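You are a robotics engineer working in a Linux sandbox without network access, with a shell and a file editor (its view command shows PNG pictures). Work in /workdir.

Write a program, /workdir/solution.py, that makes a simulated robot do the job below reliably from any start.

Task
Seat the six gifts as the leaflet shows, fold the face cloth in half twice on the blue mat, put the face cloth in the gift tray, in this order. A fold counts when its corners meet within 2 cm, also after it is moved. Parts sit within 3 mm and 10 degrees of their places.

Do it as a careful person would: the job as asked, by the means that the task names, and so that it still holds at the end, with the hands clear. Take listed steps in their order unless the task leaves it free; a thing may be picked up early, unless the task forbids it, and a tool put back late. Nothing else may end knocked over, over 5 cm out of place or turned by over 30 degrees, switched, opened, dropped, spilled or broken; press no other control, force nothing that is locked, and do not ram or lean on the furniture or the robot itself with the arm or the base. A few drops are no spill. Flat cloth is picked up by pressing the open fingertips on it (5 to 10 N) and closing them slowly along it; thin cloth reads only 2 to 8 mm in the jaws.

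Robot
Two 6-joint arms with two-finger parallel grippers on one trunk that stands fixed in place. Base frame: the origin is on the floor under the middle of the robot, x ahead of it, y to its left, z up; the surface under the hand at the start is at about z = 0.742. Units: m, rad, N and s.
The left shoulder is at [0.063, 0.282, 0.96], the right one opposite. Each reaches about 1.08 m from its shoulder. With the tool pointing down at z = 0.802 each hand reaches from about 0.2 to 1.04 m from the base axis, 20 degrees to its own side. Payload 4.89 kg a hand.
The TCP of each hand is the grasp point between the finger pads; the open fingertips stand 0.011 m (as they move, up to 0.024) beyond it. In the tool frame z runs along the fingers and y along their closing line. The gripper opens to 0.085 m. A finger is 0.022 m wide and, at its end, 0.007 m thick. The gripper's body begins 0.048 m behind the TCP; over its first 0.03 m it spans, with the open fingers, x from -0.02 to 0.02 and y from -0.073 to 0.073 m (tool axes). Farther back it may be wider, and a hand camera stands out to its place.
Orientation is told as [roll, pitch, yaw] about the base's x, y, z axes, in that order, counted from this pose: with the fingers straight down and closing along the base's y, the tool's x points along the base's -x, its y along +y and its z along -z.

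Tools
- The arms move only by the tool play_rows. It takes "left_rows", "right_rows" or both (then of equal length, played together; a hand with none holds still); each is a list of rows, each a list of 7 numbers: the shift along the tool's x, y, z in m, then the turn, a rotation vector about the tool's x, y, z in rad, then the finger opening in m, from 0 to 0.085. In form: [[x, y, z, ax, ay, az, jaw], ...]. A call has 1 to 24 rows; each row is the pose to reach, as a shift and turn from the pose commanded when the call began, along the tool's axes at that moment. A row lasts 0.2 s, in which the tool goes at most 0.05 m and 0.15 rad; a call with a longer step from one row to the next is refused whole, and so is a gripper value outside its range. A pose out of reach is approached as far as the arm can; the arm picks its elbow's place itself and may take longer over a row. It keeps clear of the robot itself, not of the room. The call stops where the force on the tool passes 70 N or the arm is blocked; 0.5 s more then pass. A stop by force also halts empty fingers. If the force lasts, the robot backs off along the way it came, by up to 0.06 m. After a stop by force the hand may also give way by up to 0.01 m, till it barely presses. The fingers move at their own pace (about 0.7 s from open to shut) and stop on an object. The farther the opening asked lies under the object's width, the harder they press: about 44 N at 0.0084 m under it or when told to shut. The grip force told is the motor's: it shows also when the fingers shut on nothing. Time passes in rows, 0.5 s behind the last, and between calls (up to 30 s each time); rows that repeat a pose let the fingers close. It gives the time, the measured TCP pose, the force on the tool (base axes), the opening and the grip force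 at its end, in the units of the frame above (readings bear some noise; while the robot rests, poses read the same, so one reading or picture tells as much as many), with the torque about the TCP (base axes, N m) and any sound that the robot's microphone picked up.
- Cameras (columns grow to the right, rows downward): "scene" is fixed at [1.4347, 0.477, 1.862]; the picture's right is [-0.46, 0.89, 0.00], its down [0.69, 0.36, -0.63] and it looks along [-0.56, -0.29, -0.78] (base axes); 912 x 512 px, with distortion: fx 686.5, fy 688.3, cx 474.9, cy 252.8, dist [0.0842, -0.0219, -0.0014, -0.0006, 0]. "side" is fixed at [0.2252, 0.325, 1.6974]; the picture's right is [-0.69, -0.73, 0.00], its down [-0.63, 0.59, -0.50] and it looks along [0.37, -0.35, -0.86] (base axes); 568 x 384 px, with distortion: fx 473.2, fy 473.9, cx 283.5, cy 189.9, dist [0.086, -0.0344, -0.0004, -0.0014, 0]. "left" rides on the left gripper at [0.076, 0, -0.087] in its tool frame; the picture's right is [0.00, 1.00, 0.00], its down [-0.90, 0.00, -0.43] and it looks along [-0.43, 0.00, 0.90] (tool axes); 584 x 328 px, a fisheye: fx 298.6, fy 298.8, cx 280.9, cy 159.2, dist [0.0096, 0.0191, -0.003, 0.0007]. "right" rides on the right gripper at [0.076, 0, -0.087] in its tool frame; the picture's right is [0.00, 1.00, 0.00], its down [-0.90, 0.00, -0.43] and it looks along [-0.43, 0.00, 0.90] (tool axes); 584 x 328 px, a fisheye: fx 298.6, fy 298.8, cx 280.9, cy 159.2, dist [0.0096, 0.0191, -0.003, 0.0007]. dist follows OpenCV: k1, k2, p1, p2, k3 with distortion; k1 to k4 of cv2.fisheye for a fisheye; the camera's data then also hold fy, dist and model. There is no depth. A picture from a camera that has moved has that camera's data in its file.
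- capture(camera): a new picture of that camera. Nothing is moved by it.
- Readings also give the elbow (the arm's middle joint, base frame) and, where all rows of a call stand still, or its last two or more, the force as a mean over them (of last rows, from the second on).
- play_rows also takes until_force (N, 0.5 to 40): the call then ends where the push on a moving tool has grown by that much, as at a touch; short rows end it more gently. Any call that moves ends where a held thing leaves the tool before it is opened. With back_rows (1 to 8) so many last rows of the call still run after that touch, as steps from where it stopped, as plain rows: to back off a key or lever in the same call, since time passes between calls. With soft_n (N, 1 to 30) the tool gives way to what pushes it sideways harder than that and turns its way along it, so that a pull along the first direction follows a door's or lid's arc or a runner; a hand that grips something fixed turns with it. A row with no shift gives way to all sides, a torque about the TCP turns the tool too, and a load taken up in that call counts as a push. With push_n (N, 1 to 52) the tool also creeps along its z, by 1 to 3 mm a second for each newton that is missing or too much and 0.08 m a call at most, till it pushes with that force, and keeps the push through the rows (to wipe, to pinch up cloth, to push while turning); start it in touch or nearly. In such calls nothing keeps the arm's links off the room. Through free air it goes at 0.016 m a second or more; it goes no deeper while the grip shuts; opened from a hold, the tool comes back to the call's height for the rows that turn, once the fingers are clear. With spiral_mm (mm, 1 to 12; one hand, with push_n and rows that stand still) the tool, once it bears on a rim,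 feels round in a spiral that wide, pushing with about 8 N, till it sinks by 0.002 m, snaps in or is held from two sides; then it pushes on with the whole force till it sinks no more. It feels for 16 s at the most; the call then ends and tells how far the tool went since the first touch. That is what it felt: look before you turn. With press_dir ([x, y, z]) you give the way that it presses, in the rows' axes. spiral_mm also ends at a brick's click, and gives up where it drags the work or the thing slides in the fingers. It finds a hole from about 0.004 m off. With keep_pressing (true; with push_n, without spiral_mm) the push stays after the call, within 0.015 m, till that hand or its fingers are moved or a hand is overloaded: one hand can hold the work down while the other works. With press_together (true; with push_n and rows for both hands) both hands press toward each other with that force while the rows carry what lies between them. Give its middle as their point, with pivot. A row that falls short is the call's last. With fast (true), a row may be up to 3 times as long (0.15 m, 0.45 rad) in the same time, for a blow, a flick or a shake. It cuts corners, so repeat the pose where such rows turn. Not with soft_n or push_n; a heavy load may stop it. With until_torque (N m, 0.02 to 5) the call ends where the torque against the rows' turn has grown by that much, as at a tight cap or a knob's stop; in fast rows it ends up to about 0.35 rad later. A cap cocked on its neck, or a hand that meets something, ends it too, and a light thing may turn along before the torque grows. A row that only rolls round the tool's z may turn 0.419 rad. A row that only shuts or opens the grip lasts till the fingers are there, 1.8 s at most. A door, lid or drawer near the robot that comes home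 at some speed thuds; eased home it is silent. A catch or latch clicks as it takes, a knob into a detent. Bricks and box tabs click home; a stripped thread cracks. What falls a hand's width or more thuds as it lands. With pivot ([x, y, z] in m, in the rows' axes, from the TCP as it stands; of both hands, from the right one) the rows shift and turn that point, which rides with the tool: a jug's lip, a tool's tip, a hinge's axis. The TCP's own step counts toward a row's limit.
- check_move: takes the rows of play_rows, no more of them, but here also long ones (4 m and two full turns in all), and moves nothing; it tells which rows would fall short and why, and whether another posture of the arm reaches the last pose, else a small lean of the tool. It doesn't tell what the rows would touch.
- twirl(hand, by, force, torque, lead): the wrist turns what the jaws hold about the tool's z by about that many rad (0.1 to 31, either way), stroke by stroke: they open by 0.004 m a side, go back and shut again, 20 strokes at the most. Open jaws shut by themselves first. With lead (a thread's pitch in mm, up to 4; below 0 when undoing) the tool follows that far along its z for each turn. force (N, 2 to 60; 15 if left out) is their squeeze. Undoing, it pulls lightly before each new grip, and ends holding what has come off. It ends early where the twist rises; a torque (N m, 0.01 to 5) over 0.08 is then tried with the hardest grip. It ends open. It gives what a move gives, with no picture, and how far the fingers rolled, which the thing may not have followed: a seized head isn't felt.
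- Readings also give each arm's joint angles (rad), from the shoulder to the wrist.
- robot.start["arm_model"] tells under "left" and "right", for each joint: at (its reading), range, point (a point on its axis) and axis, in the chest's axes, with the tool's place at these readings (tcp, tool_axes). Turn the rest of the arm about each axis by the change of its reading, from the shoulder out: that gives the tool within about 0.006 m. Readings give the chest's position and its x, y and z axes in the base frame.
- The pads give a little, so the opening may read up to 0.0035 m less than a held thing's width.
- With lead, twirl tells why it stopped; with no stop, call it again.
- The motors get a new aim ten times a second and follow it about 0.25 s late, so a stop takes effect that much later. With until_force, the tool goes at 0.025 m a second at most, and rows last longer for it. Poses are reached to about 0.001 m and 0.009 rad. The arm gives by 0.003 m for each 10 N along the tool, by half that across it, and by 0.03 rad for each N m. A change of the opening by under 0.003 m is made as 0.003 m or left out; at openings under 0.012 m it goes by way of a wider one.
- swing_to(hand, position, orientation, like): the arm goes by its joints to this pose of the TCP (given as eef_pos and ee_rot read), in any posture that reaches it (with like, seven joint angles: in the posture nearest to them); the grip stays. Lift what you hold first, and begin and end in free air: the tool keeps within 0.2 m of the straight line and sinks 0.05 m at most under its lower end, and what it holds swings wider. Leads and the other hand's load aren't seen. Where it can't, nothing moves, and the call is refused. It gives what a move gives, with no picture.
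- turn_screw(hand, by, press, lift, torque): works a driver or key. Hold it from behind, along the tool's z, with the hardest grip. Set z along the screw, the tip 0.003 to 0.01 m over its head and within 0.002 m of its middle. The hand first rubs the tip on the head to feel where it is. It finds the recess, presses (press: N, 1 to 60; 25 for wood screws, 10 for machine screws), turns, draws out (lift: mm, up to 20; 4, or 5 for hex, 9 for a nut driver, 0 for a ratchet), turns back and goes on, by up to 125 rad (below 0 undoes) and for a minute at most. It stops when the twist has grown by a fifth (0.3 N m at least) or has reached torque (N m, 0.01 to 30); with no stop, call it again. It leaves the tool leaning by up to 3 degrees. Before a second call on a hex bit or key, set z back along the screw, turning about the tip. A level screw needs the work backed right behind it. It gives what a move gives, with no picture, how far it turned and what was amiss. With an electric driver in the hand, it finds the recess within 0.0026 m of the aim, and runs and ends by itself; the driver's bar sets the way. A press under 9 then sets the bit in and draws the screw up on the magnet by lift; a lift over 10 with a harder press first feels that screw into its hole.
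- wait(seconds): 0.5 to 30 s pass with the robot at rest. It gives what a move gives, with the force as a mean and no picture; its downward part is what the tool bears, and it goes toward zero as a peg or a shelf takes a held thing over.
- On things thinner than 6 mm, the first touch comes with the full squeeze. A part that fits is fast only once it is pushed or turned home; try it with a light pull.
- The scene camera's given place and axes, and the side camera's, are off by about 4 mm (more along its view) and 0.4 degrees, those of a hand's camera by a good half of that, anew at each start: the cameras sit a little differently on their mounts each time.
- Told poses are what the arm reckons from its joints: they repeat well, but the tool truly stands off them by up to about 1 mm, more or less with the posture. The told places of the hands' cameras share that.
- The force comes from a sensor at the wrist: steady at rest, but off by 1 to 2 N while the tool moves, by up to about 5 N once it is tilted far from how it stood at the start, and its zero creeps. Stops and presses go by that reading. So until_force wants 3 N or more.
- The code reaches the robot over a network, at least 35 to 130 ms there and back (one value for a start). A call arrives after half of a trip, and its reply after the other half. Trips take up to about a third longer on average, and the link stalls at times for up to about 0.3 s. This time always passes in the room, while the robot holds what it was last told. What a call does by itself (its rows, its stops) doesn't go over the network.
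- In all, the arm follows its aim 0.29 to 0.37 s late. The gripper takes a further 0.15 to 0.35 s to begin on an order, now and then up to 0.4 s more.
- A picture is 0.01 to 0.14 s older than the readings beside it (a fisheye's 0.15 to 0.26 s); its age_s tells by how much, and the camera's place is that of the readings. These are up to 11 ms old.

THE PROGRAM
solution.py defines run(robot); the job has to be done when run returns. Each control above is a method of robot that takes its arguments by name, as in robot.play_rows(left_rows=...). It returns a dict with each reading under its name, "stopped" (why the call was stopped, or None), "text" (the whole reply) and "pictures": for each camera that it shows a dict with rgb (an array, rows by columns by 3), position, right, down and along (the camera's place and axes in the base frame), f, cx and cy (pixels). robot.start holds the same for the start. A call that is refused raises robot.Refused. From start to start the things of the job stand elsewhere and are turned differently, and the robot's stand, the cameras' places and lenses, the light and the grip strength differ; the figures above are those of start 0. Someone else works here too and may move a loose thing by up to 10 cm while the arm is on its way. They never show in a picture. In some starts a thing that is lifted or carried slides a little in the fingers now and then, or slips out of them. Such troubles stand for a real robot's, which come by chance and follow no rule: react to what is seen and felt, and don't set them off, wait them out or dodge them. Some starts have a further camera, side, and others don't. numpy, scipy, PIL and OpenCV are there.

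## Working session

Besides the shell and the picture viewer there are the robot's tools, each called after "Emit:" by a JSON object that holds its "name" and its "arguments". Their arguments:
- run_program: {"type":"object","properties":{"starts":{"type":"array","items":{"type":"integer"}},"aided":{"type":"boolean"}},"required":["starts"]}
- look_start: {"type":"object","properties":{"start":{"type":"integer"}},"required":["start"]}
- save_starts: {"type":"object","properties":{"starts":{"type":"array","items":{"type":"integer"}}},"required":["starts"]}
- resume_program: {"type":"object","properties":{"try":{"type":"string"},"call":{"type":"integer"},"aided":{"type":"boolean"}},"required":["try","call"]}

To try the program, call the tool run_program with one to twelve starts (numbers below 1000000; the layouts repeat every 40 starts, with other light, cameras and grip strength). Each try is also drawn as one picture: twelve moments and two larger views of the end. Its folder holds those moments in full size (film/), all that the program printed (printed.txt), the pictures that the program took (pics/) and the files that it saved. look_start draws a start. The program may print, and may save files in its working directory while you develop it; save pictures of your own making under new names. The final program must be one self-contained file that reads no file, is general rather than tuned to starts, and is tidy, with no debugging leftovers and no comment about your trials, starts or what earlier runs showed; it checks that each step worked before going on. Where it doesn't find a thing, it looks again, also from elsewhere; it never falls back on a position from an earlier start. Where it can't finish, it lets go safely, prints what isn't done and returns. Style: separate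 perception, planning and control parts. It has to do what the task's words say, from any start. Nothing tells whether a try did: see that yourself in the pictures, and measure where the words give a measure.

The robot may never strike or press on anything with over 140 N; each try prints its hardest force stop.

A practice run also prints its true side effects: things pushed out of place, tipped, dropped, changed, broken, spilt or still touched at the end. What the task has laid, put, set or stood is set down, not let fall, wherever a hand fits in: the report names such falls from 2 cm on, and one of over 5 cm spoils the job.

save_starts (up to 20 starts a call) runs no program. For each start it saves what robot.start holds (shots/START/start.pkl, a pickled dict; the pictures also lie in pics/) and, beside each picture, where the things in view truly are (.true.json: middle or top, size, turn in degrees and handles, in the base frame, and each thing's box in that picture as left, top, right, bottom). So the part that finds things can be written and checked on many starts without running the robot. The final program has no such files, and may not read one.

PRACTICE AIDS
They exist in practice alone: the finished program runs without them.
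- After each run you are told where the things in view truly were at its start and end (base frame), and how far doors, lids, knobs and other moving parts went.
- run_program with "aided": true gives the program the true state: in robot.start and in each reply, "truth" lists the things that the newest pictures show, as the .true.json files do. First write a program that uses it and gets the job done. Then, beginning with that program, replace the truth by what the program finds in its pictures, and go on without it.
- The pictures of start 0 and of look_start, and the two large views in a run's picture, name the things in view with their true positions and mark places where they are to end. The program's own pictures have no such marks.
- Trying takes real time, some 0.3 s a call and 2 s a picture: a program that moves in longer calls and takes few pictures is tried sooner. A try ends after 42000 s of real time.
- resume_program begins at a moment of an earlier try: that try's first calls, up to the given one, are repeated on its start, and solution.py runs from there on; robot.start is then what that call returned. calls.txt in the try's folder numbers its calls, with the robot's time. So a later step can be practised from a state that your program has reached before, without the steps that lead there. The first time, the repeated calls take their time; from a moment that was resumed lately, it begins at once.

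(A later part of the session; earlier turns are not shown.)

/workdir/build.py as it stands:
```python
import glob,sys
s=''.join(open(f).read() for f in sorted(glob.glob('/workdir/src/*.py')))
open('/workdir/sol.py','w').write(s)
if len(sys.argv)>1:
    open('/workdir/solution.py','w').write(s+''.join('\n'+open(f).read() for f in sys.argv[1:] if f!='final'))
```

```bash
cd /workdir && cat src/65_control_cloth.py; cat exp/c2.py
```

```text
class ClothHands:
    """Does strokes on the cloth."""

    def __init__(self, arms, eyes):
        self.arms, self.eyes = arms, eyes

    def handle(self, plan, cloth, pace=0.03):
        if plan is None:
            raise Setback("no hand reaches the face cloth")
        self.get_ready(plan, cloth)
        take = plan.poses("take")
        grips = {"pinch": self.pinch, "grope": self.grope, "scoop": self.scoop, "touch": self.touch}
        for kind, grip in grips.items():
            poses = {hand: take[hand] for hand, stroke in plan.strokes.items() if stroke.grip == kind}
            if poses:
                grip(poses)
        if all(stroke.lift for stroke in plan.strokes.values()):
            self.lead(plan.poses("lift"), pace)
            plan = self.pull_taut(plan) if len(take) == 2 else plan
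        self.lead(plan.poses("lead"), pace)
        leave = plan.poses("leave")
        self.arms.follow({hand: poses[:1] for hand, poses in leave.items()}, step=0.003, turn=0.05)
        self.arms.follow({hand: poses[1:] for hand, poses in leave.items()}, step=0.01)
        for hand in leave:
            self.arms.rise(hand, CLOTH_HOVER)

    def get_ready(self, plan, cloth):
        """Bring the hands to the start of their strokes, and see that the cloth still lies as it did."""
        ways = plan.poses("take", "lift", "lead", "leave")
        goals = {hand: way[0] for hand, way in ways.items()}
        for hand in goals if len(goals) == 1 else ():
            self.arms.clear_way(hand, ways[hand])
        for hand in (*goals, *goals):
            if not self.arms.is_at(hand, goals[hand]):
                self.arms.travel(hand, goals[hand])
        if not all(self.arms.is_at(*goal) for goal in goals.items()):
            raise Setback("the arms are in each other's way")
        hand = next(iter(goals))
        if not lies_as_before(self.eyes.view(hand), cloth.outline, goals[hand].position):
            raise Setback("the face cloth has moved")

    def pinch(self, take):
        """Press the open fingertips on the cloth and close them along it."""
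        self.arms.follow({hand: [shifted(poses[1], UP * 0.02)] for hand, poses in take.items()}, step=0.02)
        self.arms.follow({hand: poses[1:2] for hand, poses in take.items()}, step=0.004, until_force=6)
        paths = {}
        for hand, poses in take.items():
            now, slide = self.arms.pose(hand), at_height(tips(poses[2]) - tips(poses[1]))
            paths[hand] = [Pose(now.position + t * slide, now.axes, PINCH * (1 - t))
                           for t in np.clip(np.arange(-3, 8) / 6, 0, 1)]
        self.arms.play(paths, push_n=7)
        self.expect_cloth(take)

    def touch(self, take):
        self.arms.follow({hand: [shifted(poses[1], UP * 0.012)] for hand, poses in take.items()}, step=0.02)
        self.arms.follow({hand: poses[1:2] for hand, poses in take.items()}, step=0.003)

    def scoop(self, take):
        """Set the open fingertips down across a hem and close them along the cloth."""
        self.touch(take)
        self.close(take)

    def grope(self, take):
        """Scoop where it is not known how thick the cloth lies."""
        raised = {}
        for hand, poses in take.items():
            self.arms.move(hand, shifted(poses[1], UP * 0.025), step=0.02)
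            touched = self.arms.move(hand, poses[1], step=0.004, until_force=10)
            rise = touched * (self.arms.pose(hand).position - poses[1].position) * UP
            raised[hand] = [shifted(pose, rise) for pose in poses]
        self.close(raised)

    def close(self, take):
        self.arms.play({hand: poses[2:] + poses[-1:] * 3 for hand, poses in take.items()})
        self.expect_cloth(take)

    def expect_cloth(self, hands):
        if min(self.arms.width(hand) for hand in hands) < 0.002:
            raise Setback("the fingers did not get the face cloth")

    def lead(self, ways, pace):
        """Lead the cloth along; if it slips from one of two hands, the other still brings it down."""
        try:
            self.arms.follow(ways, step=pace)
        except Slip:
            hand = next(filter(self.arms.holds, ways), None)
            if hand is None:
                raise
            passed = norm(np.array([pose.position for pose in ways[hand]]) - self.arms.pose(hand).position).argmin()
            self.arms.follow({hand: way[passed:] for hand, way in ways.items()}, step=pace)

    def pull_taut(self, plan):
        """Part the hands until the hem between them is straight; gives the plan for that width."""
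        def apart(poses):
            return norm(np.subtract(*map(tips, poses)))

        ends = {hand: poses[:1] for hand, poses in plan.poses("lead").items()}
        limits = apart(self.arms.poses().values()), apart(sum(ends.values(), []))
        with suppress(Slip):
            if all(map(self.arms.holds, HANDS)):
                self.arms.follow(ends, step=0.0015, until_force=3.5)
        share = np.interp(apart(self.arms.poses().values()) - 0.008, limits, (0, 1))
        return plan._replace(strokes={hand: narrowed(stroke, share) for hand, stroke in plan.strokes.items()})


class ClothFolder:
    """Spreads the face cloth, folds it twice and lays it in the tray; it starts over if corners miss."""

    def __init__(self, arms, eyes, bench):
        self.arms, self.eyes, self.bench = arms, eyes, bench
        self.hands = ClothHands(arms, eyes)
        self.random = np.random.default_rng(0)
        self.top_corners = []

    def pack(self):
        for hand in set(HANDS) - set(self.eyes.mounts):
            persist(self.arms, lambda: self.eyes.calibrate(hand), 3, "the tray could not be measured")
        persist(self.arms, self.fold_and_stow, 6, "the face cloth does not lie folded in the tray")

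    def fold_and_stow(self):
        self.stow(*self.fold_again(*self.fold_once(*self.spread(*plan_workplaces(self.bench)))))

    def spread(self, workplaces, least):
        """Lay the cloth out until it is flat where it can be folded; gives it and the plan for that."""
        relaid, last = 0, None
        for count in range(20):
            try:
                cloth = self.eyes.find_cloth()
                cloth, self.top_corners = cloth._replace(corners=self.top_corners or cloth.corners), []
                quad = open_square(cloth)
                plan = None if quad is None else plan_relaying(self.bench, quad, workplaces)
                lenience = relaid if plan else 3
                if quad is not None and unevenness(cloth.outline, quad) < 0.009 + 0.003 * lenience:
                    folding = min((plan_folding(self.bench, np.roll(quad, k, 0)) for k in range(4)), key=slant)
                    if slant(folding) < least + 0.35 + 0.5 * lenience:
                        return cloth, folding
                relaid += quad is not None
                plan = plan or plan_unfolding(self.bench, cloth, workplaces, last,
                                              lambda: self.random.normal(0, 0.02 * count))
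                self.hands.handle(plan, cloth)
                self.bench.cloth, last = workplaces[0], plan
            except Setback:
                self.arms.let_go()
        raise Setback("it could not be spread out")

    def align(self, cloth, quad, k, layers, goal):
        """Nudge the top layer's corner to a goal; gives the hems there."""
        hems = self.eyes.hems_at(quad, k, layers)
        for _ in range(3):
            miss = goal(hems) - hems.top
            plan = 0.007 < norm(miss) < 0.035 and plan_nudge(
                self.bench, hems.top + 0.038 * direction(bisector(quad, k)), 1.2 * miss, layers)
            if not plan:
                break
            self.hands.handle(plan, cloth, 0.004)
            hems = self.eyes.hems_at(quad, k, layers)
        return hems

    def expect_meeting(self, quad, *piles):
        """Each pile holds the corners that are to meet at a corner of the quad, with the top one first."""
        gap = max(norm(a - b) for pile in piles for a, b in itertools.combinations(pile, 2))
        if gap > CORNER_GAP:
            self.top_corners = [Corner(pile[0], bisector(quad, k), np.pi / 4, 1.0, True)
                                for k, pile in enumerate(piles)]
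            raise Setback(f"its corners lie {1000 * gap:.0f} mm apart")

    def fold_once(self, cloth, plan):
        """Gives the cloth, the strip that it has become, and both corners at the end that stays down."""
        bottoms = [self.eyes.hems_at(plan.strip, k, 1).outer for k in (0, 1)]
        self.hands.handle(plan.handling, cloth)
        cloth, strip = self.eyes.find_folded(plan.strip, 2)
        lead = LAYER_LEAD * unit(strip[1] - strip[0])
        piles = np.array([[self.align(cloth, strip, k, 2, lambda _: bottom + lead).top, bottom]
                          for k, bottom in enumerate(bottoms)])
        self.expect_meeting(strip, *piles)
        strip[:2] = piles.mean(1) - lead / 2
        return cloth, strip, piles[1]

    def fold_again(self, cloth, strip, lower):
        """Gives the cloth and the stack that it has become."""
        self.hands.handle(best_hand(self.bench, second_fold_stroke(strip)), cloth)
        cloth, stack = self.eyes.find_folded(stack_of(strip), 4)
        along = unit(stack[0] - stack[3])
        goal = lower.mean(0) - along * ((lower[0] - lower[1]) @ along / 2 + 0.002)
        hems = self.align(cloth, stack, 0, 4, lambda _: goal)
        self.expect_meeting(stack, [hems.top, hems.outer, *lower])
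        return cloth, stack + hems.outer - stack[0]

    def stow(self, cloth, stack):
        persist(self.arms, lambda: self.eyes.view_insert(HANDS, 0.0, 0.25), 3, "the tray could not be measured")
        plan = plan_stowing(self.bench, stack)
        self.hands.handle(plan and plan.handling, cloth, 0.012)
        self.bench.cloth = plan.place
        cloth, stack = self.eyes.find_folded(plan.place, 5)
        back = 0.009 * unit(stack[3] - stack[0])
        hems = self.align(cloth, stack, 0, 5, lambda hems: hems.top if norm(hems.outer - hems.top) < 0.018
                          else hems.outer + back)
        self.expect_meeting(stack, [hems.top, hems.outer])
        return cloth, stack, hems


T0=time.time(); MINUTES=55
_fs=ClothFolder.fold_and_stow
def fs(s):
    _fs(s); log('DONE',TR['face cloth'][0]['lies_open'],TR['face cloth'][0]['top_z'],'in tray',mm(to_local(s.bench.tray,TR['face cloth'][0]['corners'])-box(*COMPARTMENT).mean(0)).tolist(),'min',round((time.time()-T0)/60))
    if time.time()-T0<(MINUTES-20)*60:
        st=np.array(s.bench.cloth); K=KK()[3,:2]; s.top_corners=[Corner(K,heading(st.mean(0)-K),np.pi/4,1.,True)]; raise Setback('again')
ClothFolder.fold_and_stow=fs
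_fc=Eyes.find_cloth
def fc2(s,*a):
    if not a and time.time()-T0>MINUTES*60: raise Unfinished('time')
    return _fc(s,*a)
Eyes.find_cloth=fc2
_sa=GiftPacker.seat_all
def sa(s):
    try: _sa(s)
    except Unfinished as e:
        log('GIFTS FAILED',e)
        for g in GIFTS:
            with suppress(Unfinished): g in s.bench.seated or persist(s.arms,lambda:s.seat(g),1,'')
        s.bench.seated=set(GIFTS)
GiftPacker.seat_all=sa
```

View /workdir/v/m0.png

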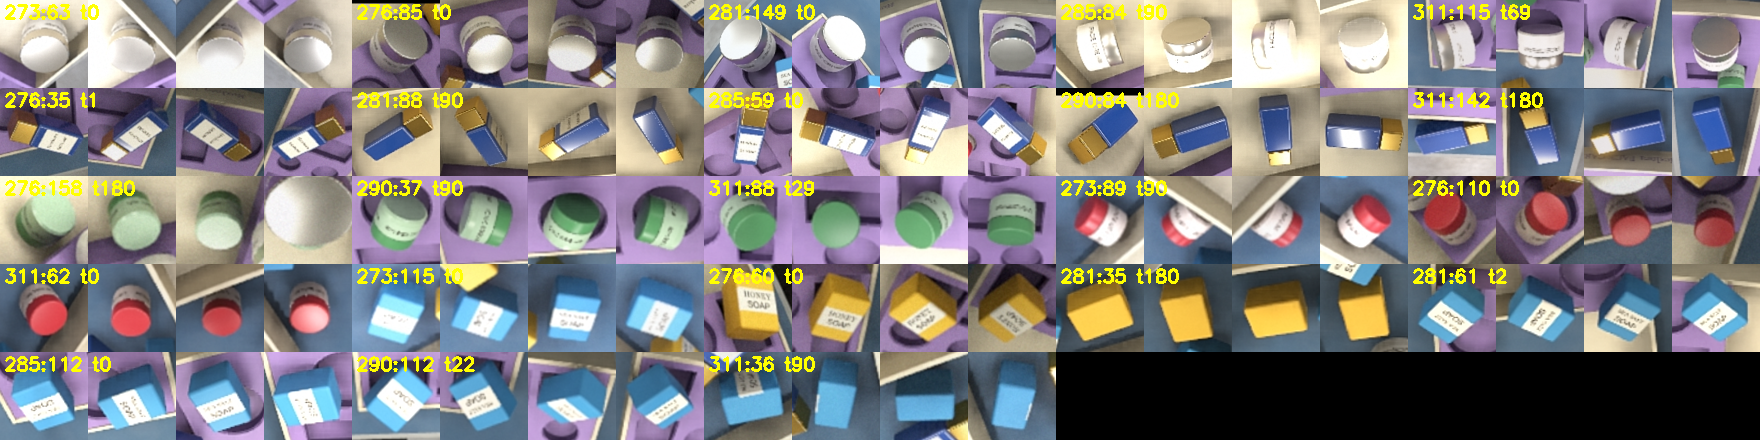

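```bash
cd /workdir && python build.py exp/dbg.py exp/c2.py && cat src/45_plan_cloth.py
```

```text
# A knot of a stroke on the cloth: the fingertips' place, the heading along which they close, their
# opening, the wrist's tilt toward that heading, and whether the tool may lean to gain reach.
Knot = namedtuple("Knot", "point heading opening tilt loose", defaults=(0.0, 0.0, True))
# A stroke takes hold of the cloth with a kind of grip, may lift it clear, leads it somewhere and
# leaves it there.
Stroke = namedtuple("Stroke", "grip take lift lead leave", defaults=([], [], []))
# How a hand does a stroke: on which side its camera is, and its pitch about the closing line.
STYLES = [(side, pitch) for pitch in (0.0, 0.15, -0.15, 0.3, -0.3, 0.45, -0.45, 0.6, -0.6) for side in (1, -1)]

PINCH = 0.05
# A grip at a corner stands this far from the hem beside it.
GRIP_INSET = 0.018
CLOTH_HOVER = TABLE + 0.085
# The first fold puts the upper layer this far toward the end that stays down in the second, to
# make up for the shorter way of the inner layers round the second crease.
LAYER_LEAD = 0.012
# How far short of its goal the fingers stop with a scooped hem, which unrolls when they open.
FIRST_SHORT, SECOND_SHORT = 0.035, 0.039
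# By the number of layers: how far inside its hem a scoop holds the cloth down, how far from the
# corner it does so, and at which height the shut fingertips move the top layer alone.
SCOOP_DEPTH = {1: 0.037, 2: 0.043}
SCOOP_INSET = {1: 0.019, 2: 0.058}
NUDGE_HEIGHT = {2: 0.0075, 4: 0.017, 5: 0.021}
# The folded cloth is carried by a grip this far inside its open corner.
SQUEEZE_DEPTH = 0.027


def knot_pose(hand, knot, style):
    side, pitch = style
    axes = leaned(tool_axes(knot.heading + side * np.pi / 2, pitch), direction(knot.heading), knot.tilt)
    home = unit((ARM_BASE[hand] - knot.point)[:2])
    for lean in np.arange(0, 0.81 if knot.loose else 0.01, 0.04):
        tool = leaned(axes, home, lean)
        rise = 0.011 * abs(tool[2, 0]) + knot.opening / 2 * (abs(tool[2, 1]) - abs(axes[2, 1]))
        pose = tips_at(knot.point + UP * rise, tool, knot.opening)
        if wrist_span(hand, pose) < UPPER_ARM + FOREARM - 0.012:
            break
    return pose


def narrowed(stroke, share):
    """A stroke that makes only a share of its move from the end of its lift to the start of its lead."""
    shift = (1 - share) * (stroke.lift[-1].point - stroke.lead[0].point)
    lead, leave = ([knot._replace(point=knot.point + shift) for knot in part] for part in stroke[-2:])
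    return stroke._replace(lead=lead, leave=leave)


class Handling(namedtuple("Handling", "slant strokes styles")):
    """A stroke and a style for one hand or both; slant tells how far from upright the tools are."""

    def poses(self, *parts):
        return {hand: [knot_pose(hand, knot, self.styles[hand]) for part in parts for knot in getattr(stroke, part)]
                for hand, stroke in self.strokes.items()}


def stroke_options(bench, hand, stroke):
    """Each style in which a hand can do a stroke, the most upright first, with the arm's postures."""
    _, take, lift, lead, leave = stroke
    closing = [take[1]._replace(opening=take[1].opening / 3), take[-1]]
    knots = take[1::-1] + closing + lift + lead[::-1 - len(lead) // 12 * 3][::-1] + leave[-1:]
    knots += narrowed(stroke, 0.0).lead[:0:-2] if lift else []
    other = HANDS[hand == "left"]
    resting = posture(other, rest_pose(other, -1))
    for style in STYLES:
        arms = []
        for knot in knots:
            pose = knot_pose(hand, knot, style)
            arm = posture(hand, pose)
            if bench.margin(hand, pose, resting) < 0 or bench.tray_room(arm) < 0.001:
                break
            if arms and abs(arm.roll - arms[-1].roll) > np.pi:
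                break
            arms.append(arm)
        else:
            yield style, arms


def plan_handling(bench, strokes):
    """The most upright way for the hands to do their strokes together, or None."""
    first, *other = [stroke_options(bench, hand, stroke) for hand, stroke in strokes.items()]
    first = list(itertools.islice(first, None if other else 1))
    choices = [(sum(abs(style[1]) for style, _ in choice), choice)
               for choice in (itertools.product(first, *other) if first else ())]
    for total, choice in sorted(choices, key=lambda c: c[0]):
        styles, arms = zip(*choice)
        if not other or min(map(arm_gap, *arms)) > 0.02:
            return Handling(total, strokes, dict(zip(strokes, styles)))
    return None


def slant(plan):
    return np.inf if plan is None else plan.slant


def cheapest(rated):
    """Of pairs of a cost and a plan or None, the plan for which cost and slant are least."""
    return min(rated, key=lambda pair: pair[0] + slant(pair[1]), default=(0, None))[1]


def best_hand(bench, stroke):
    """The stroke done by the hand that stays most nearly upright in it, or None."""
    hands = sorted(HANDS, key=lambda hand: norm(ARM_BASE[hand] - stroke.take[0].point))
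    return min((plan_handling(bench, {hand: stroke}) for hand in hands), key=slant)


def pinch_grip(point, inward):
    """Above a point, open on the cloth there, and shut; this takes the top layer alone."""
    return Stroke("pinch", [
        Knot(at_height(point, CLOTH_HOVER), inward, PINCH, 0.0, False),
        Knot(at_height(point, TABLE + 0.007), inward, PINCH, 0.0, False),
        Knot(at_height(point + 0.4 * PINCH * direction(inward), TABLE + 0.004), inward, 0.0, 0.0, False)])


def scoop_grip(edge, inward, layers):
    """The inner finger rests on the layers while the outer one, on the mat, pushes them up to it."""
    knots, way, thickness = [], direction(inward), 0.0038 * layers
    depth = SCOOP_DEPTH[layers]
    for opening in np.linspace(depth + 0.012, thickness + 0.005, 14):
        tilt = np.arcsin(thickness / (opening + 0.007))
        point = edge + (depth - opening / 2 * np.cos(tilt)) * way
        z = TABLE + thickness - 0.0013 - opening / 2 * np.sin(tilt)
        knots.append(Knot(at_height(point, z), inward, opening, -tilt, False))
    return Stroke("scoop", [knots[0]._replace(point=at_height(knots[0].point, CLOTH_HOVER)), *knots,
                            knots[-1]._replace(opening=0.0)])


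def flap(grip):
    """How much of the hem lies folded back when the cloth is laid down from this grip."""
    return 0.058 if grip.grip == "pinch" else FIRST_SHORT


def brush_knots(last, way, opening=0.035, length=0.08, rise=0.0):
    """The fingers open and brush the hem that they held, which lies folded back, out flat."""
    return [last._replace(point=last.point + shift, opening=opening)
            for shift in (at_height(0.012 * way), at_height(length * way, rise))]


def arc_knots(start, end, height=0.065):
    """From a knot over an arc to a point, where the tool is upright."""
    return [Knot(start.point + (end - start.point) * (t / 2 + (1 - np.cos(np.pi * t)) / 4)
                 + UP * height * np.sin(np.pi * t), start.heading, 0.0, start.tilt * (1 - t))
            for t in np.linspace(0, 1, 17)[1:]]


def first_fold_strokes(square, hands, toward):
    """Corners 0 and 3 of the square go onto 1 and 2; toward is 1 to lead to 3's side, else -1."""
    strokes, across = {}, unit(square[2] - square[1])
    for hand, held, met, side in zip(hands, square[[0, 3]], square[[1, 2]], (1, -1)):
        way, inset = unit(met - held), SCOOP_INSET[1] * side * across
        grip = scoop_grip(held + inset, heading(way), 1)
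        end = met + inset - FIRST_SHORT * way + toward * LAYER_LEAD * across
        lead = arc_knots(grip.take[-1], at_height(end, TABLE + 0.018))
        strokes[hand] = grip._replace(lead=lead, leave=brush_knots(lead[-1], way, 0.03, 0.042, 0.012))
    return strokes


def strip_of(square, toward):
    """The corners after the first fold: the free ones, first that which moves next, then the crease's."""
    creased = (square[:2].mean(0), square[2:].mean(0))[::-toward]
    return np.array([*square[1:3][::toward], *creased])


def stack_of(strip):
    """The corners after the second fold: that at which all four meet, then along the ends of the strip."""
    return np.array([strip[1], strip[2], strip[2:].mean(0), strip[:2].mean(0)])


def second_fold_stroke(strip):
    way = unit(strip[1] - strip[0])
    inset = SCOOP_INSET[2] * leftward(way) * np.sign(leftward(way) @ (strip[3] - strip[0]))
    skew = way * ((strip[3] - strip[0]) @ way) * SCOOP_INSET[2] / norm(strip[3] - strip[0])
    grip = scoop_grip(strip[0] + inset + skew, heading(way), 2)
    lead = arc_knots(grip.take[-1], at_height(strip[1] + inset - skew - SECOND_SHORT * way, TABLE + 0.03))
    return grip._replace(lead=lead, leave=brush_knots(lead[-1], way, 0.04, 0.07, 0.004))


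def plan_nudge(bench, point, shift, layers):
    """How the shut fingertips slide the top layer of the folded cloth along, or None."""
    z = TABLE + NUDGE_HEIGHT[layers]
    path = [at_height(*spot) for spot in ((point, CLOTH_HOVER), (point, z), (point + shift, z),
                                          (point + shift, z + 0.015), (point + shift, z + 0.03))]
    strokes = ([Knot(spot, heading(shift) + turn, loose=False) for spot in path] for turn in (0.0, np.pi / 2))
    return min((best_hand(bench, Stroke("touch", knots[:2], [], knots[2:3], knots[3:])) for knots in strokes),
               key=slant)


def raising_stroke(stack):
    """Squeeze the folded cloth across the corner at which its four corners meet, and raise it on end."""
    way, across = direction(bisector(stack, 0)), bisector(stack, 0) + np.pi / 2
    point = at_height(stack[0] + SQUEEZE_DEPTH * way, TABLE - 0.0015)
    closing = [Knot(point, across, opening, loose=False) for opening in np.linspace(OPEN, 0.02, 16)]
    take = [closing[0]._replace(point=at_height(point, CLOTH_HOVER)), *closing,
            Knot(point + UP * 0.001, across, loose=False)]
    return Stroke("scoop", take, lead=[Knot(point + at_height(run * way, rise), across)
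                                       for run, rise in ((0.012, 0.05), (0.05, 0.12), (0.09, 0.2))])


def stow_stroke(stack, place):
    """Lift the folded cloth and draw it down onto a place in the tray."""
    stroke, way = raising_stroke(stack), direction(bisector(place, 0))
    held, last = stroke.lead[-1], raising_stroke(place).take[-1]
    down = [Knot(at_height(last.point[:2] + run * way, TRAY_FLOOR + rise), last.heading)
            for run, rise in ((0.1, 0.196), (0.1, 0.146), (0.05, 0.086), (0.015, 0.036), (0.0, 0.006))]
    over = [Knot(held.point + t * (down[0].point - held.point), held.heading + t * wrap(last.heading - held.heading))
            for t in (1 / 3, 2 / 3)]
    opened = down[-1]._replace(opening=0.066)
    return stroke._replace(lead=stroke.lead + over + down,
                           leave=[opened, opened._replace(point=opened.point + UP * 0.08)])


Stowing = namedtuple("Stowing", "slant handling place")


def plan_stowing(bench, stack):
    """How one hand takes the folded cloth to the tray and where its corners will be, or None."""
    rated, middle = [], to_world(bench.tray, box(*COMPARTMENT).mean(0))
    for turn in wrap(bench.tray[2] + np.pi / 2 * np.arange(4) - heading(stack[1] - stack[0])):
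        place = turned(stack - stack.mean(0), turn)
        place += middle - 0.011 * unit(place[0])
        plan = best_hand(bench, stow_stroke(stack, place))
        rated.append((0.03 * abs(turn), plan and Stowing(plan.slant, plan, place)))
    return cheapest(rated)


Folding = namedtuple("Folding", "slant handling strip")


def plan_folding(bench, square, bound=np.inf):
    """How to do both folds and lift the result, with side 3-0 of the square going first; or None."""
    if box_distance(bench.mat, MAT, strip_of(square, 1)).max() > -0.01:
        return None
    plans = []
    for toward in (1, -1):
        strip = strip_of(square, toward)
        later = 2 * slant(best_hand(bench, raising_stroke(stack_of(strip))))
        if later < bound:
            later += 2 * slant(best_hand(bench, second_fold_stroke(strip)))
        if later < bound:
            first = min((plan_handling(bench, first_fold_strokes(square, hands, toward))
                         for hands in (HANDS, HANDS[::-1])), key=slant)
            plans += [Folding(first.slant + later, first, strip)] if first else []
    return min(plans, key=slant, default=None)


def folding_places(bench):
    """Squares on the free part of the mat, those best within both arms' reach first."""
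    rated = []
    for centre in Chart(bench.mat, MAT - CLOTH, 0.02).points.reshape(-1, 2):
        for angle in bench.mat[2] + np.radians(np.arange(0, 360, 15)):
            square = to_world(np.array([*centre, angle]), centred_box((CLOTH, CLOTH)))
            if box_distance(bench.mat, MAT, square).max() > -0.035:
                continue
            if box_distance(bench.tray, TRAY, np.linspace(square, np.roll(square, 1, 0), 6)).min() < 0.04:
                continue
            far = np.array([norm(square - ARM_BASE[hand][:2]) for hand in HANDS]) - (0, 0.06, 0.06, 0)
            stretch = min(max(far[0, :2].max(), far[1, 2:].max()), max(far[1, :2].max(), far[0, 2:].max()))
            rated.append((max(stretch, 0.8) + 0.1 * stretch - 0.05 * np.cos(angle)
                          + 0.2 * abs(to_local(bench.mat, centre)[1]), square))
    return [square for _, square in sorted(rated, key=lambda r: r[0])]


def plan_workplaces(bench):
    """Squares on which the cloth can be spread out for folding, the best first, and that one's slant."""
    found = []
    for count, square in enumerate(folding_places(bench)):
        if found and count > max(300 * found[0][0], 400 - 80 * len(found)):
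            break
        bound = min([np.inf] + [least for least, other in found if same_place(square, other)]) - 0.01
        plan = plan_folding(bench, square, bound) if bound > 0 else None
        if slant(plan) < bound:
            found = [pair for pair in found if not same_place(square, pair[1])] + [(plan.slant, square)]
            found.sort(key=lambda pair: pair[0])
    if not found:
        raise Unfinished("there is no room within reach to fold the face cloth")
    return [square for least, square in found[:6] if least < found[0][0] + 1], found[0][0]


def same_place(square, other):
    return norm(square[:, None] - other).min(1).max() < 0.06


def free_room(bench, point):
    """How far a point lies inside the part of the mat that the tray leaves free."""
    return min(-box_distance(bench.mat, MAT, point), box_distance(bench.tray, TRAY, point) - 0.01)


def lay_strokes(bench, grips, end, way):
    """Lift the cloth clear by one grip or two, and draw it down onto the mat, going that way to the end.

    Of two grips the first comes to the left of the way, and they are a hem's length apart.
    """
    hang, span = (0.2, CLOTH - 0.02) if len(grips) == 2 else (0.29, 0.0)
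    middle = np.mean([grip.take[-1].point for grip in grips], 0)
    rise = np.interp(box_distance(bench.tray, TRAY, middle), (0.05, 0.2), (hang + 0.05, 0.5 * hang))
    raised, strokes = middle + UP * rise, []
    down = [at_height(end - run * way, TABLE + height) for run, height in (
        (hang + 0.04, hang + 0.05), (0.7 * hang + 0.035, 0.7 * hang), (0.05, 0.03), (0.0, 0.011))]
    for grip, out in zip(grips, (leftward(way), -leftward(way))):
        held = grip.take[-1]
        arm = (held.point - middle)[:2]
        twist = wrap(heading(out) - heading(arm) if span else heading(way) - held.heading)
        turn = twist + wrap(heading(way) - held.heading - twist, np.pi)
        slack = np.clip(norm(arm) - 0.005, 0.0, 0.1) * unit(arm)
        lift = [Knot(raised + t * (down[0] - raised) + at_height(turned(slack, t * twist))
                     + UP * t * (1 - t) * (down[0] - raised), held.heading + t * turn) for t in np.linspace(0, 1, 4)]
        lead = [Knot(point + at_height(span / 2 * out), held.heading + turn) for point in down]
        strokes.append(grip._replace(lift=lift, lead=lead, leave=brush_knots(lead[-1], way, length=flap(grip) + 0.022)))
    return strokes


def plan_drag(bench, grips, centre):
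    """How one hand lays the cloth out by the first of the grips that it can do, or None."""
    lines = []
    for way, back in itertools.product(direction(bench.mat[2] + np.arange(12) * np.pi / 6), (0.08, 0.14)):
        tail = centre - back * way
        stretch = max(norm(tail + 0.05 * way - ARM_BASE[hand][:2]) for hand in HANDS)
        if free_room(bench, tail) > 0.06 and free_room(bench, tail + 0.34 * way) > 0.03 and box_distance(bench.tray, TRAY, tail + 0.37 * way) > 0.05:
            lines.append((min(free_room(bench, tail), 0.12) - max(stretch, 0.8), tail + 0.29 * way, way))
    for grip in grips:
        if not best_hand(bench, grip):
            continue
        inward = direction(grip.take[0].heading)
        for _, end, way in sorted(lines, key=lambda line: -line[0] - 0.02 * line[2] @ inward):
            plan = best_hand(bench, *lay_strokes(bench, [grip], end, way))
            if plan:
                return plan
    return None


def plan_spread(bench, grips, squares):
    """How both hands lay the cloth by the ends of a hem on the first square that allows it, or None."""
    short = np.mean([flap(grip) for grip in grips])
    pairings = [hands for hands in (HANDS, HANDS[::-1]) if plan_handling(bench, dict(zip(hands, grips)))]
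    for square in squares:
        rated = []
        for hands, k, order in itertools.product(pairings, range(4), (1, -1)):
            hem, way = square[[k, k - 1]], unit(square[k] - square[k - 3])
            strokes = lay_strokes(bench, grips[::order], hem.mean(0) - short * way, way)
            twist = max(abs(stroke.lift[-1].heading - stroke.lift[0].heading) for stroke in strokes)
            turns_over = any(direction(stroke.lead[0].heading) @ way > 0 for stroke in strokes)
            if twist < 2.9 and turns_over and box_distance(bench.tray, TRAY, hem + 0.04 * way).min() > 0.025:
                rated.append((0.1 * twist - 2 * min(0.04, free_room(bench, hem.mean(0) - 0.29 * way)),
                              plan_handling(bench, dict(zip(hands[::order], strokes)))))
        if cheapest(rated):
            return cheapest(rated)
    return None


def plan_relaying(bench, quad, squares):
    """How both hands scoop up a hem of the cloth that lies open and lay it smooth on a square."""
    rated = []
    for a, b in zip(quad, np.roll(quad, -1, 0)):
        inset = GRIP_INSET * unit(b - a)
        grips = [scoop_grip(point, heading(b - a) + np.pi / 2, 1) for point in (a + inset, b - inset)]
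        rated.append((30 * max(0.0, CLOTH - norm(b - a)), plan_spread(bench, grips, squares)))
    return cheapest(rated)


def hem_grip(corner, side):
    """A grip that folds up the hem on one side of a corner."""
    hem = corner.inward + side * corner.half
    edge, inward = corner.point + GRIP_INSET * direction(hem), hem - side * np.pi / 2
    if corner.upper:
        return pinch_grip(edge + (0.006 + PINCH / 2) * direction(inward), inward)
    return scoop_grip(edge, inward, 1)._replace(grip="grope")


def hem_between(a, b, outline):
    """How likely two corners are the ends of one hem, and the grips for that hem."""
    runs, guesses = np.linspace(0.04, CLOTH - 0.035, 30)[:, None], []
    for sides in itertools.product((1, -1), repeat=2):
        one, other = (c.point + runs * direction(c.inward + side * c.half) for c, side in zip((a, b), sides))
        guesses.append((norm(one - other[::-1]).min(), sides))
    fit = np.interp(norm(a.point - b.point) / CLOTH, (0.4, 0.8, 0.94, 1.04, 1.09), (0.3, 0.8, 1, 1, 0), left=0)
    outside = np.mean(norm(np.linspace(a.point, b.point, 20)[:, None] - outline[::3]).min(1) < 0.012)
    return (a.likeness * b.likeness * fit * (0.6 + 0.4 * outside),
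            [hem_grip(corner, side) for corner, side in zip((a, b), min(guesses)[1])])


def pinch_near(outline, target, inward):
    """The pinch nearest to a target in which both open fingers stand on the cloth, or None."""
    ring = np.float32(outline[::3])
    spots = turned([(x, y) for x in (-PINCH / 2, PINCH / 2) for y in (-0.006, 0.006)], inward)
    points = Chart((*target, inward), (0.11, 0.11), 0.003).points.reshape(-1, 2)
    for point in points[np.argsort(norm(points - target))]:
        if all(cv2.pointPolygonTest(ring, tuple(point + spot), True) > 0.004 for spot in spots):
            return pinch_grip(point, inward)
    return None


def single_grips(cloth, chance):
    """Grips for one hand: at the cloth's own corners, at what sticks out, or where it is nearest."""
    outline, middle = cloth.outline, cloth.outline.mean(0)
    for corner in sorted(cloth.corners, key=lambda c: chance() - c.likeness):
        yield from (hem_grip(corner, side) for side in (1, -1) if corner.likeness > 0.55)
    nearest = outline[norm(outline).argmin()]
    ends = sorted(cloth.tips, key=lambda tip: chance() + norm(tip.point) - 4 * norm(tip.point - middle))
    for (point, inward, *_), turn in itertools.product(
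            ends + [(nearest, heading(middle - nearest)), (middle, 0.0)], (0.0, 0.8, -0.8, 1.6)):
        yield from filter(None, [pinch_near(outline, point, inward + turn)])


def plan_unfolding(bench, cloth, squares, last, chance):
    """The next move toward a flat cloth: not by the same two corners as the last, and varied by chance."""
    laid = [np.mean([knot.point[:2] for knot in stroke.leave], 0) for stroke in last.strokes.values()] if last else []
    hems = []
    for pair in itertools.combinations(cloth.corners, 2):
        score, grips = hem_between(*pair, cloth.outline)
        again = len(laid) == 2 and all(norm(laid - corner.point).min() < 0.06 for corner in pair)
        hems.append((score * (0.3 if again and area(cloth.outline) < 0.75 * CLOTH ** 2 else 1 + chance()), grips))
    hems.sort(key=lambda hem: -hem[0])
    plans = ((-3 * score, plan_spread(bench, grips, squares)) for score, grips in hems[:8] if score > 0.15)
    return (cheapest(itertools.islice((pair for pair in plans if pair[1]), 3))
            or plan_drag(bench, single_grips(cloth, chance), squares[0].mean(0)))
```

Emit:
{"name": "run_program", "arguments": {"starts": [325,332,341,342,345,351], "aided": true}}

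```text
start 325: the program ran to its end; ended at 1374 s after 549 calls; force stops 0; side effects: none; picture: runs/054_start325/film.png
truly, at the start (base frame, m): gift tray middle [0.514, 0.178, 0.759], turned -134.0 degrees; face cream jar middle [0.713, 0.279, 0.76], turned -140.0 degrees; serum bottle middle [0.833, 0.326, 0.754], turned -102.0 degrees; eye cream pot middle [0.854, 0.236, 0.756], turned -70.0 degrees; lip balm pot middle [0.791, 0.274, 0.756], turned -45.0 degrees; guest soap middle [0.611, 0.446, 0.754], turned 62.0 degrees; guest soap middle [0.658, 0.362, 0.754], turned 133.0 degrees; face cloth middle [0.836, 0.536, 0.768], its own corners [[0.885, 0.593, 0.745], [0.808, 0.5, 0.745], [0.754, 0.445, 0.745], [0.901, 0.528, 0.773]], 23% lying open; blue mat top [0.689, 0.334, 0.742], turned -141.0 degrees; gift tray top [0.552, 0.141, 0.746], turned -134.0 degrees; gift leaflet middle [0.805, -0.011, 0.873], turned -142.0 degrees
truly, at the end (base frame, m): gift tray middle [0.514, 0.178, 0.759], turned -134.0 degrees; face cream jar middle [0.499, 0.289, 0.784], turned -153.0 degrees; serum bottle middle [0.462, 0.249, 0.778], turned -134.0 degrees; eye cream pot middle [0.447, 0.199, 0.78], turned -86.0 degrees; lip balm pot middle [0.411, 0.234, 0.78], turned -60.0 degrees; guest soap middle [0.415, 0.166, 0.778], turned 46.0 degrees; guest soap middle [0.38, 0.2, 0.778], turned -134.0 degrees; face cloth middle [0.713, 0.39, 0.753], its own corners [[0.688, 0.336, 0.766], [0.691, 0.555, 0.771], [0.709, 0.312, 0.751], [0.729, 0.257, 0.745]], 49% lying open; blue mat top [0.689, 0.334, 0.742], turned -141.0 degrees; gift tray top [0.553, 0.141, 0.746], turned -134.0 degrees; address label middle [1.141, 0.603, 0.815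], turned -141.0 degrees
truly, parts that move: mailer right inner wall turns from 90 (shut) to 0 (open) degrees: 0 at the start, 0 to 0 on the way, 0 at the end; mailer right wall top turns from 90 (shut) to 0 (open) degrees: 0 at the start, 0 to 0 on the way, 0 at the end; mailer right back ear turns from 90 (shut) to 0 (open) degrees: 0 at the start, 0 to 0 on the way, 0 at the end; mailer right lid wing turns from 90 (shut) to 0 (open) degrees: 0 at the start, 0 to 0 on the way, 0 at the end
Not done: time

start 332: the program ran to its end; ended at 1602 s after 662 calls; force stops 0; side effects: none; picture: runs/054_start332/film.png
truly, at the start (base frame, m): gift tray middle [0.441, 0.103, 0.759], turned -176.0 degrees; face cream jar middle [0.655, 0.274, 0.76], turned -22.0 degrees; serum bottle middle [0.76, -0.015, 0.754], turned -12.0 degrees; eye cream pot middle [0.484, 0.313, 0.756], turned 114.0 degrees; lip balm pot middle [0.618, 0.107, 0.756], turned 166.0 degrees; guest soap middle [0.687, -0.028, 0.754], turned 65.0 degrees; guest soap middle [0.616, 0.177, 0.754], turned -180.0 degrees; face cloth middle [0.893, 0.249, 0.771], its own corners [[0.947, 0.3, 0.745], [0.865, 0.208, 0.747], [0.814, 0.17, 0.745], [0.953, 0.222, 0.759]], 23% lying open; blue mat top [0.669, 0.142, 0.742], turned -169.0 degrees; gift tray top [0.445, 0.05, 0.746], turned -176.0 degrees; gift leaflet middle [0.672, -0.212, 0.873], turned -172.0 degrees
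truly, at the end (base frame, m): gift tray middle [0.443, 0.11, 0.759], turned -177.0 degrees; face cream jar middle [0.509, 0.2, 0.784], turned -23.0 degrees; serum bottle middle [0.455, 0.198, 0.778], turned -177.0 degrees; eye cream pot middle [0.409, 0.171, 0.78], turned 121.0 degrees; lip balm pot middle [0.407, 0.222, 0.78], turned 170.0 degrees; guest soap middle [0.364, 0.17, 0.778], turned 3.0 degrees; guest soap middle [0.361, 0.219, 0.778], turned -177.0 degrees; face cloth middle [0.461, 0.061, 0.76], its own corners [[0.533, 0.114, 0.755], [0.529, 0.12, 0.759], [0.513, 0.122, 0.766], [0.52, 0.112, 0.749]], 27% lying open; blue mat top [0.669, 0.142, 0.742], turned -169.0 degrees; gift tray top [0.445, 0.057, 0.746], turned -177.0 degrees; gift leaflet middle [0.672, -0.212, 0.873], turned -172.0 degrees
truly, parts that move: mailer right inner wall turns from 90 (shut) to 0 (open) degrees: 0 at the start, 0 to 0 on the way, 0 at the end; mailer right wall top turns from 90 (shut) to 0 (open) degrees: 0 at the start, 0 to 0 on the way, 0 at the end; mailer right outer wall turns from 90 (shut) to 0 (open) degrees: -0 at the start, -0 to -0 on the way, -0 at the end; mailer right front ear turns from 90 (shut) to 0 (open) degrees: -0 at the start, -0 to -0 on the way, -0 at the end
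Not done: time

start 341: the program ran to its end; ended at 1251 s after 482 calls; force stops 0; side effects: none; picture: runs/054_start341/film.png
truly, at the start (base frame, m): gift tray middle [0.474, 0.128, 0.759], turned -172.0 degrees; face cream jar middle [0.642, 0.124, 0.76], turned 35.0 degrees; serum bottle middle [0.702, 0.203, 0.754], turned 105.0 degrees; eye cream pot middle [0.725, 0.031, 0.756], turned -51.0 degrees; lip balm pot middle [0.771, -0.05, 0.756], turned 130.0 degrees; guest soap middle [0.606, -0.092, 0.754], turned -54.0 degrees; guest soap middle [0.664, 0.271, 0.754], turned 163.0 degrees; face cloth middle [0.936, 0.085, 0.767], its own corners [[0.985, 0.148, 0.745], [0.906, 0.051, 0.746], [0.859, 0.008, 0.745], [0.999, 0.05, 0.745]], 22% lying open; blue mat top [0.684, 0.1, 0.742], turned -177.0 degrees; gift tray top [0.482, 0.076, 0.746], turned -172.0 degrees; gift leaflet middle [0.618, -0.249, 0.873], turned -178.0 degrees
truly, at the end (base frame, m): gift tray middle [0.466, 0.13, 0.759], turned -175.0 degrees; face cream jar middle [0.526, 0.225, 0.784], turned 41.0 degrees; serum bottle middle [0.473, 0.219, 0.778], turned -174.0 degrees; eye cream pot middle [0.429, 0.19, 0.78], turned -44.0 degrees; lip balm pot middle [0.424, 0.241, 0.78], turned 106.0 degrees; guest soap middle [0.384, 0.185, 0.778], turned 5.0 degrees; guest soap middle [0.379, 0.236, 0.778], turned -174.0 degrees; face cloth middle [0.476, 0.078, 0.763], its own corners [[0.438, 0.012, 0.752], [0.425, 0.013, 0.771], [0.422, 0.014, 0.765], [0.426, 0.015, 0.752]], 24% lying open; blue mat top [0.684, 0.1, 0.742], turned -177.0 degrees; gift tray top [0.47, 0.077, 0.746], turned -175.0 degrees; gift leaflet middle [0.618, -0.249, 0.873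], turned -178.0 degrees
truly, parts that move: mailer right inner wall turns from 90 (shut) to 0 (open) degrees: 0 at the start, 0 to 0 on the way, 0 at the end; mailer right wall top turns from 90 (shut) to 0 (open) degrees: 0 at the start, 0 to 0 on the way, 0 at the end; mailer right back ear turns from 90 (shut) to 0 (open) degrees: 0 at the start, 0 to 0 on the way, 0 at the end

start 342: the program ran to its end; ended at 1444 s after 524 calls; force stops 0; side effects: none; picture: runs/054_start342/film.png
truly, at the start (base frame, m): gift tray middle [0.53, 0.16, 0.759], turned -174.0 degrees; face cream jar middle [0.712, 0.023, 0.76], turned -157.0 degrees; serum bottle middle [0.761, 0.113, 0.754], turned -89.0 degrees; eye cream pot middle [0.796, 0.178, 0.756], turned -131.0 degrees; lip balm pot middle [0.787, 0.266, 0.756], turned -9.0 degrees; guest soap middle [0.723, 0.175, 0.754], turned -17.0 degrees; guest soap middle [0.69, 0.272, 0.754], turned -59.0 degrees; face cloth middle [0.998, 0.188, 0.767], its own corners [[1.053, 0.247, 0.745], [0.967, 0.157, 0.747], [0.916, 0.114, 0.745], [1.059, 0.165, 0.753]], 22% lying open; blue mat top [0.785, 0.13, 0.742], turned -172.0 degrees; gift tray top [0.536, 0.107, 0.746], turned -174.0 degrees; gift leaflet middle [0.776, -0.201, 0.873], turned -172.0 degrees
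truly, at the end (base frame, m): gift tray middle [0.532, 0.168, 0.759], turned -177.0 degrees; face cream jar middle [0.596, 0.26, 0.784], turned -151.0 degrees; serum bottle middle [0.542, 0.256, 0.778], turned -176.0 degrees; eye cream pot middle [0.497, 0.228, 0.78], turned -125.0 degrees; lip balm pot middle [0.494, 0.279, 0.78], turned -4.0 degrees; guest soap middle [0.452, 0.227, 0.778], turned 4.0 degrees; guest soap middle [0.448, 0.277, 0.778], turned 3.0 degrees; face cloth middle [0.899, 0.25, 0.755], its own corners [[0.938, 0.145, 0.745], [0.76, 0.205, 0.749], [0.813, 0.257, 0.747], [0.985, 0.285, 0.777]], 48% lying open; blue mat top [0.785, 0.13, 0.742], turned -172.0 degrees; gift tray top [0.535, 0.115, 0.746], turned -177.0 degrees; address label middle [1.311, 0.126, 0.815], turned -172.0 degrees; mailer right inner wall middle [1.354, 0.28, 0.741], turned to 0.0 degrees (shut 90.0, open 0.0); label feeder middle [1.317, 0.083, 0.777], turned -172.0 degrees; mailer right wall top middle [1.392, 0.285, 0.741], turned to 0.0 degrees (shut 90.0, open 0.0)
truly, parts that move: mailer right inner wall turns from 90 (shut) to 0 (open) degrees: 0 at the start, 0 to 0 on the way, 0 at the end; mailer right wall top turns from 90 (shut) to 0 (open) degrees: 0 at the start, 0 to 0 on the way, 0 at the end; mailer right outer wall turns from 90 (shut) to 0 (open) degrees: -0 at the start, -0 to -0 on the way, -0 at the end; mailer right front ear turns from 90 (shut) to 0 (open) degrees: -0 at the start, -0 to -0 on the way, -0 at the end
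Not done: time

start 345: the program ran to its end; ended at 1505 s after 636 calls; force stops 0; side effects: none; picture: runs/054_start345/film.png
truly, at the start (base frame, m): gift tray middle [0.544, -0.135, 0.759], turned -10.0 degrees; face cream jar middle [0.722, -0.134, 0.76], turned -15.0 degrees; serum bottle middle [0.87, -0.116, 0.754], turned 129.0 degrees; eye cream pot middle [0.806, -0.263, 0.756], turned 47.0 degrees; lip balm pot middle [0.739, 0.004, 0.756], turned 23.0 degrees; guest soap middle [0.876, -0.381, 0.754], turned 38.0 degrees; guest soap middle [0.707, -0.363, 0.754], turned -161.0 degrees; face cloth middle [1.012, -0.177, 0.769], its own corners [[1.08, -0.141, 0.745], [0.971, -0.2, 0.748], [0.911, -0.217, 0.745], [1.057, -0.225, 0.745]], 21% lying open; blue mat top [0.783, -0.187, 0.742], turned 174.0 degrees; gift tray top [0.553, -0.083, 0.746], turned -10.0 degrees; gift leaflet middle [0.651, -0.512, 0.873], turned 171.0 degrees
truly, at the end (base frame, m): gift tray middle [0.544, -0.146, 0.759], turned -12.0 degrees; face cream jar middle [0.459, -0.218, 0.784], turned -27.0 degrees; serum bottle middle [0.512, -0.228, 0.778], turned -12.0 degrees; eye cream pot middle [0.563, -0.214, 0.78], turned 35.0 degrees; lip balm pot middle [0.552, -0.264, 0.78], turned 12.0 degrees; guest soap middle [0.877, -0.388, 0.754], turned 39.0 degrees; guest soap middle [0.597, -0.272, 0.778], turned 171.0 degrees; face cloth middle [0.855, -0.193, 0.76], its own corners [[0.821, -0.073, 0.748], [0.772, -0.136, 0.745], [0.885, -0.366, 0.745], [0.79, -0.166, 0.754]], 40% lying open; blue mat top [0.783, -0.187, 0.742], turned 174.0 degrees; gift tray top [0.555, -0.094, 0.746], turned -12.0 degrees; gift leaflet middle [0.651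, -0.512, 0.873], turned 171.0 degrees; label feeder middle [1.287, -0.362, 0.777], turned 174.0 degrees; address label middle [1.292, -0.319, 0.815], turned 174.0 degrees; boxed perfume middle [0.873, -0.79, 0.925], turned 91.0 degrees; boxed perfume middle [0.947, -0.797, 0.925], turned 88.0 degrees
truly, parts that move: mailer right inner wall turns from 90 (shut) to 0 (open) degrees: 0 at the start, 0 to 0 on the way, 0 at the end; mailer right wall top turns from 90 (shut) to 0 (open) degrees: 0 at the start, 0 to 0 on the way, 0 at the end; mailer right lid wing turns from 90 (shut) to 0 (open) degrees: 0 at the start, 0 to 0 on the way, 0 at the end; mailer right back ear turns from 90 (shut) to 0 (open) degrees: 0 at the start, 0 to 0 on the way, 0 at the end; mailer right outer wall turns from 90 (shut) to 0 (open) degrees: -0 at the start, -0 to -0 on the way, -0 at the end
Not done: time

start 351: the program ran to its end; ended at 1164 s after 460 calls; force stops 0; side effects: none; picture: runs/054_start351/film.png
truly, at the start (base frame, m): gift tray middle [0.518, -0.012, 0.759], turned -170.0 degrees; face cream jar middle [0.699, 0.188, 0.76], turned 75.0 degrees; serum bottle middle [0.709, -0.016, 0.754], turned 22.0 degrees; eye cream pot middle [0.886, -0.011, 0.756], turned -173.0 degrees; lip balm pot middle [0.827, 0.045, 0.756], turned -17.0 degrees; guest soap middle [0.711, 0.085, 0.754], turned 38.0 degrees; guest soap middle [0.84, 0.193, 0.754], turned -15.0 degrees; face cloth middle [0.949, 0.132, 0.768], its own corners [[1.011, 0.189, 0.745], [0.92, 0.094, 0.747], [0.854, 0.055, 0.745], [1.003, 0.099, 0.757]], 24% lying open; blue mat top [0.771, 0.034, 0.742], turned -168.0 degrees; gift tray top [0.528, -0.065,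 0.746], turned -170.0 degrees; gift leaflet middle [0.717, -0.319, 0.873], turned -168.0 degrees
truly, at the end (base frame, m): gift tray middle [0.496, -0.015, 0.759], turned -163.0 degrees; face cream jar middle [0.538, 0.089, 0.784], turned 90.0 degrees; serum bottle middle [0.487, 0.073, 0.778], turned -163.0 degrees; eye cream pot middle [0.449, 0.036, 0.78], turned 171.0 degrees; lip balm pot middle [0.434, 0.085, 0.78], turned 1.0 degrees; guest soap middle [0.405, 0.024, 0.778], turned 17.0 degrees; guest soap middle [0.391, 0.072, 0.778], turned 17.0 degrees; face cloth middle [0.511, -0.07, 0.761], its own corners [[0.552, 0.007, 0.756], [0.555, 0.005, 0.762], [0.557, -0.005, 0.773], [0.548, -0.002, 0.75]], 25% lying open; blue mat top [0.771, 0.034, 0.742], turned -168.0 degrees; gift tray top [0.512, -0.066, 0.746], turned -163.0 degrees; gift leaflet middle [0.717, -0.319, 0.873], turned -168.0 degrees
truly, parts that move: mailer right inner wall turns from 90 (shut) to 0 (open) degrees: 0 at the start, 0 to 0 on the way, 0 at the end; mailer right wall top turns from 90 (shut) to 0 (open) degrees: 0 at the start, 0 to 0 on the way, 0 at the end; mailer right front ear turns from 90 (shut) to 0 (open) degrees: -0 at the start, -0 to -0 on the way, -0 at the end; mailer right outer wall turns from 90 (shut) to 0 (open) degrees: -0 at the start, -0 to -0 on the way, -0 at the end
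```

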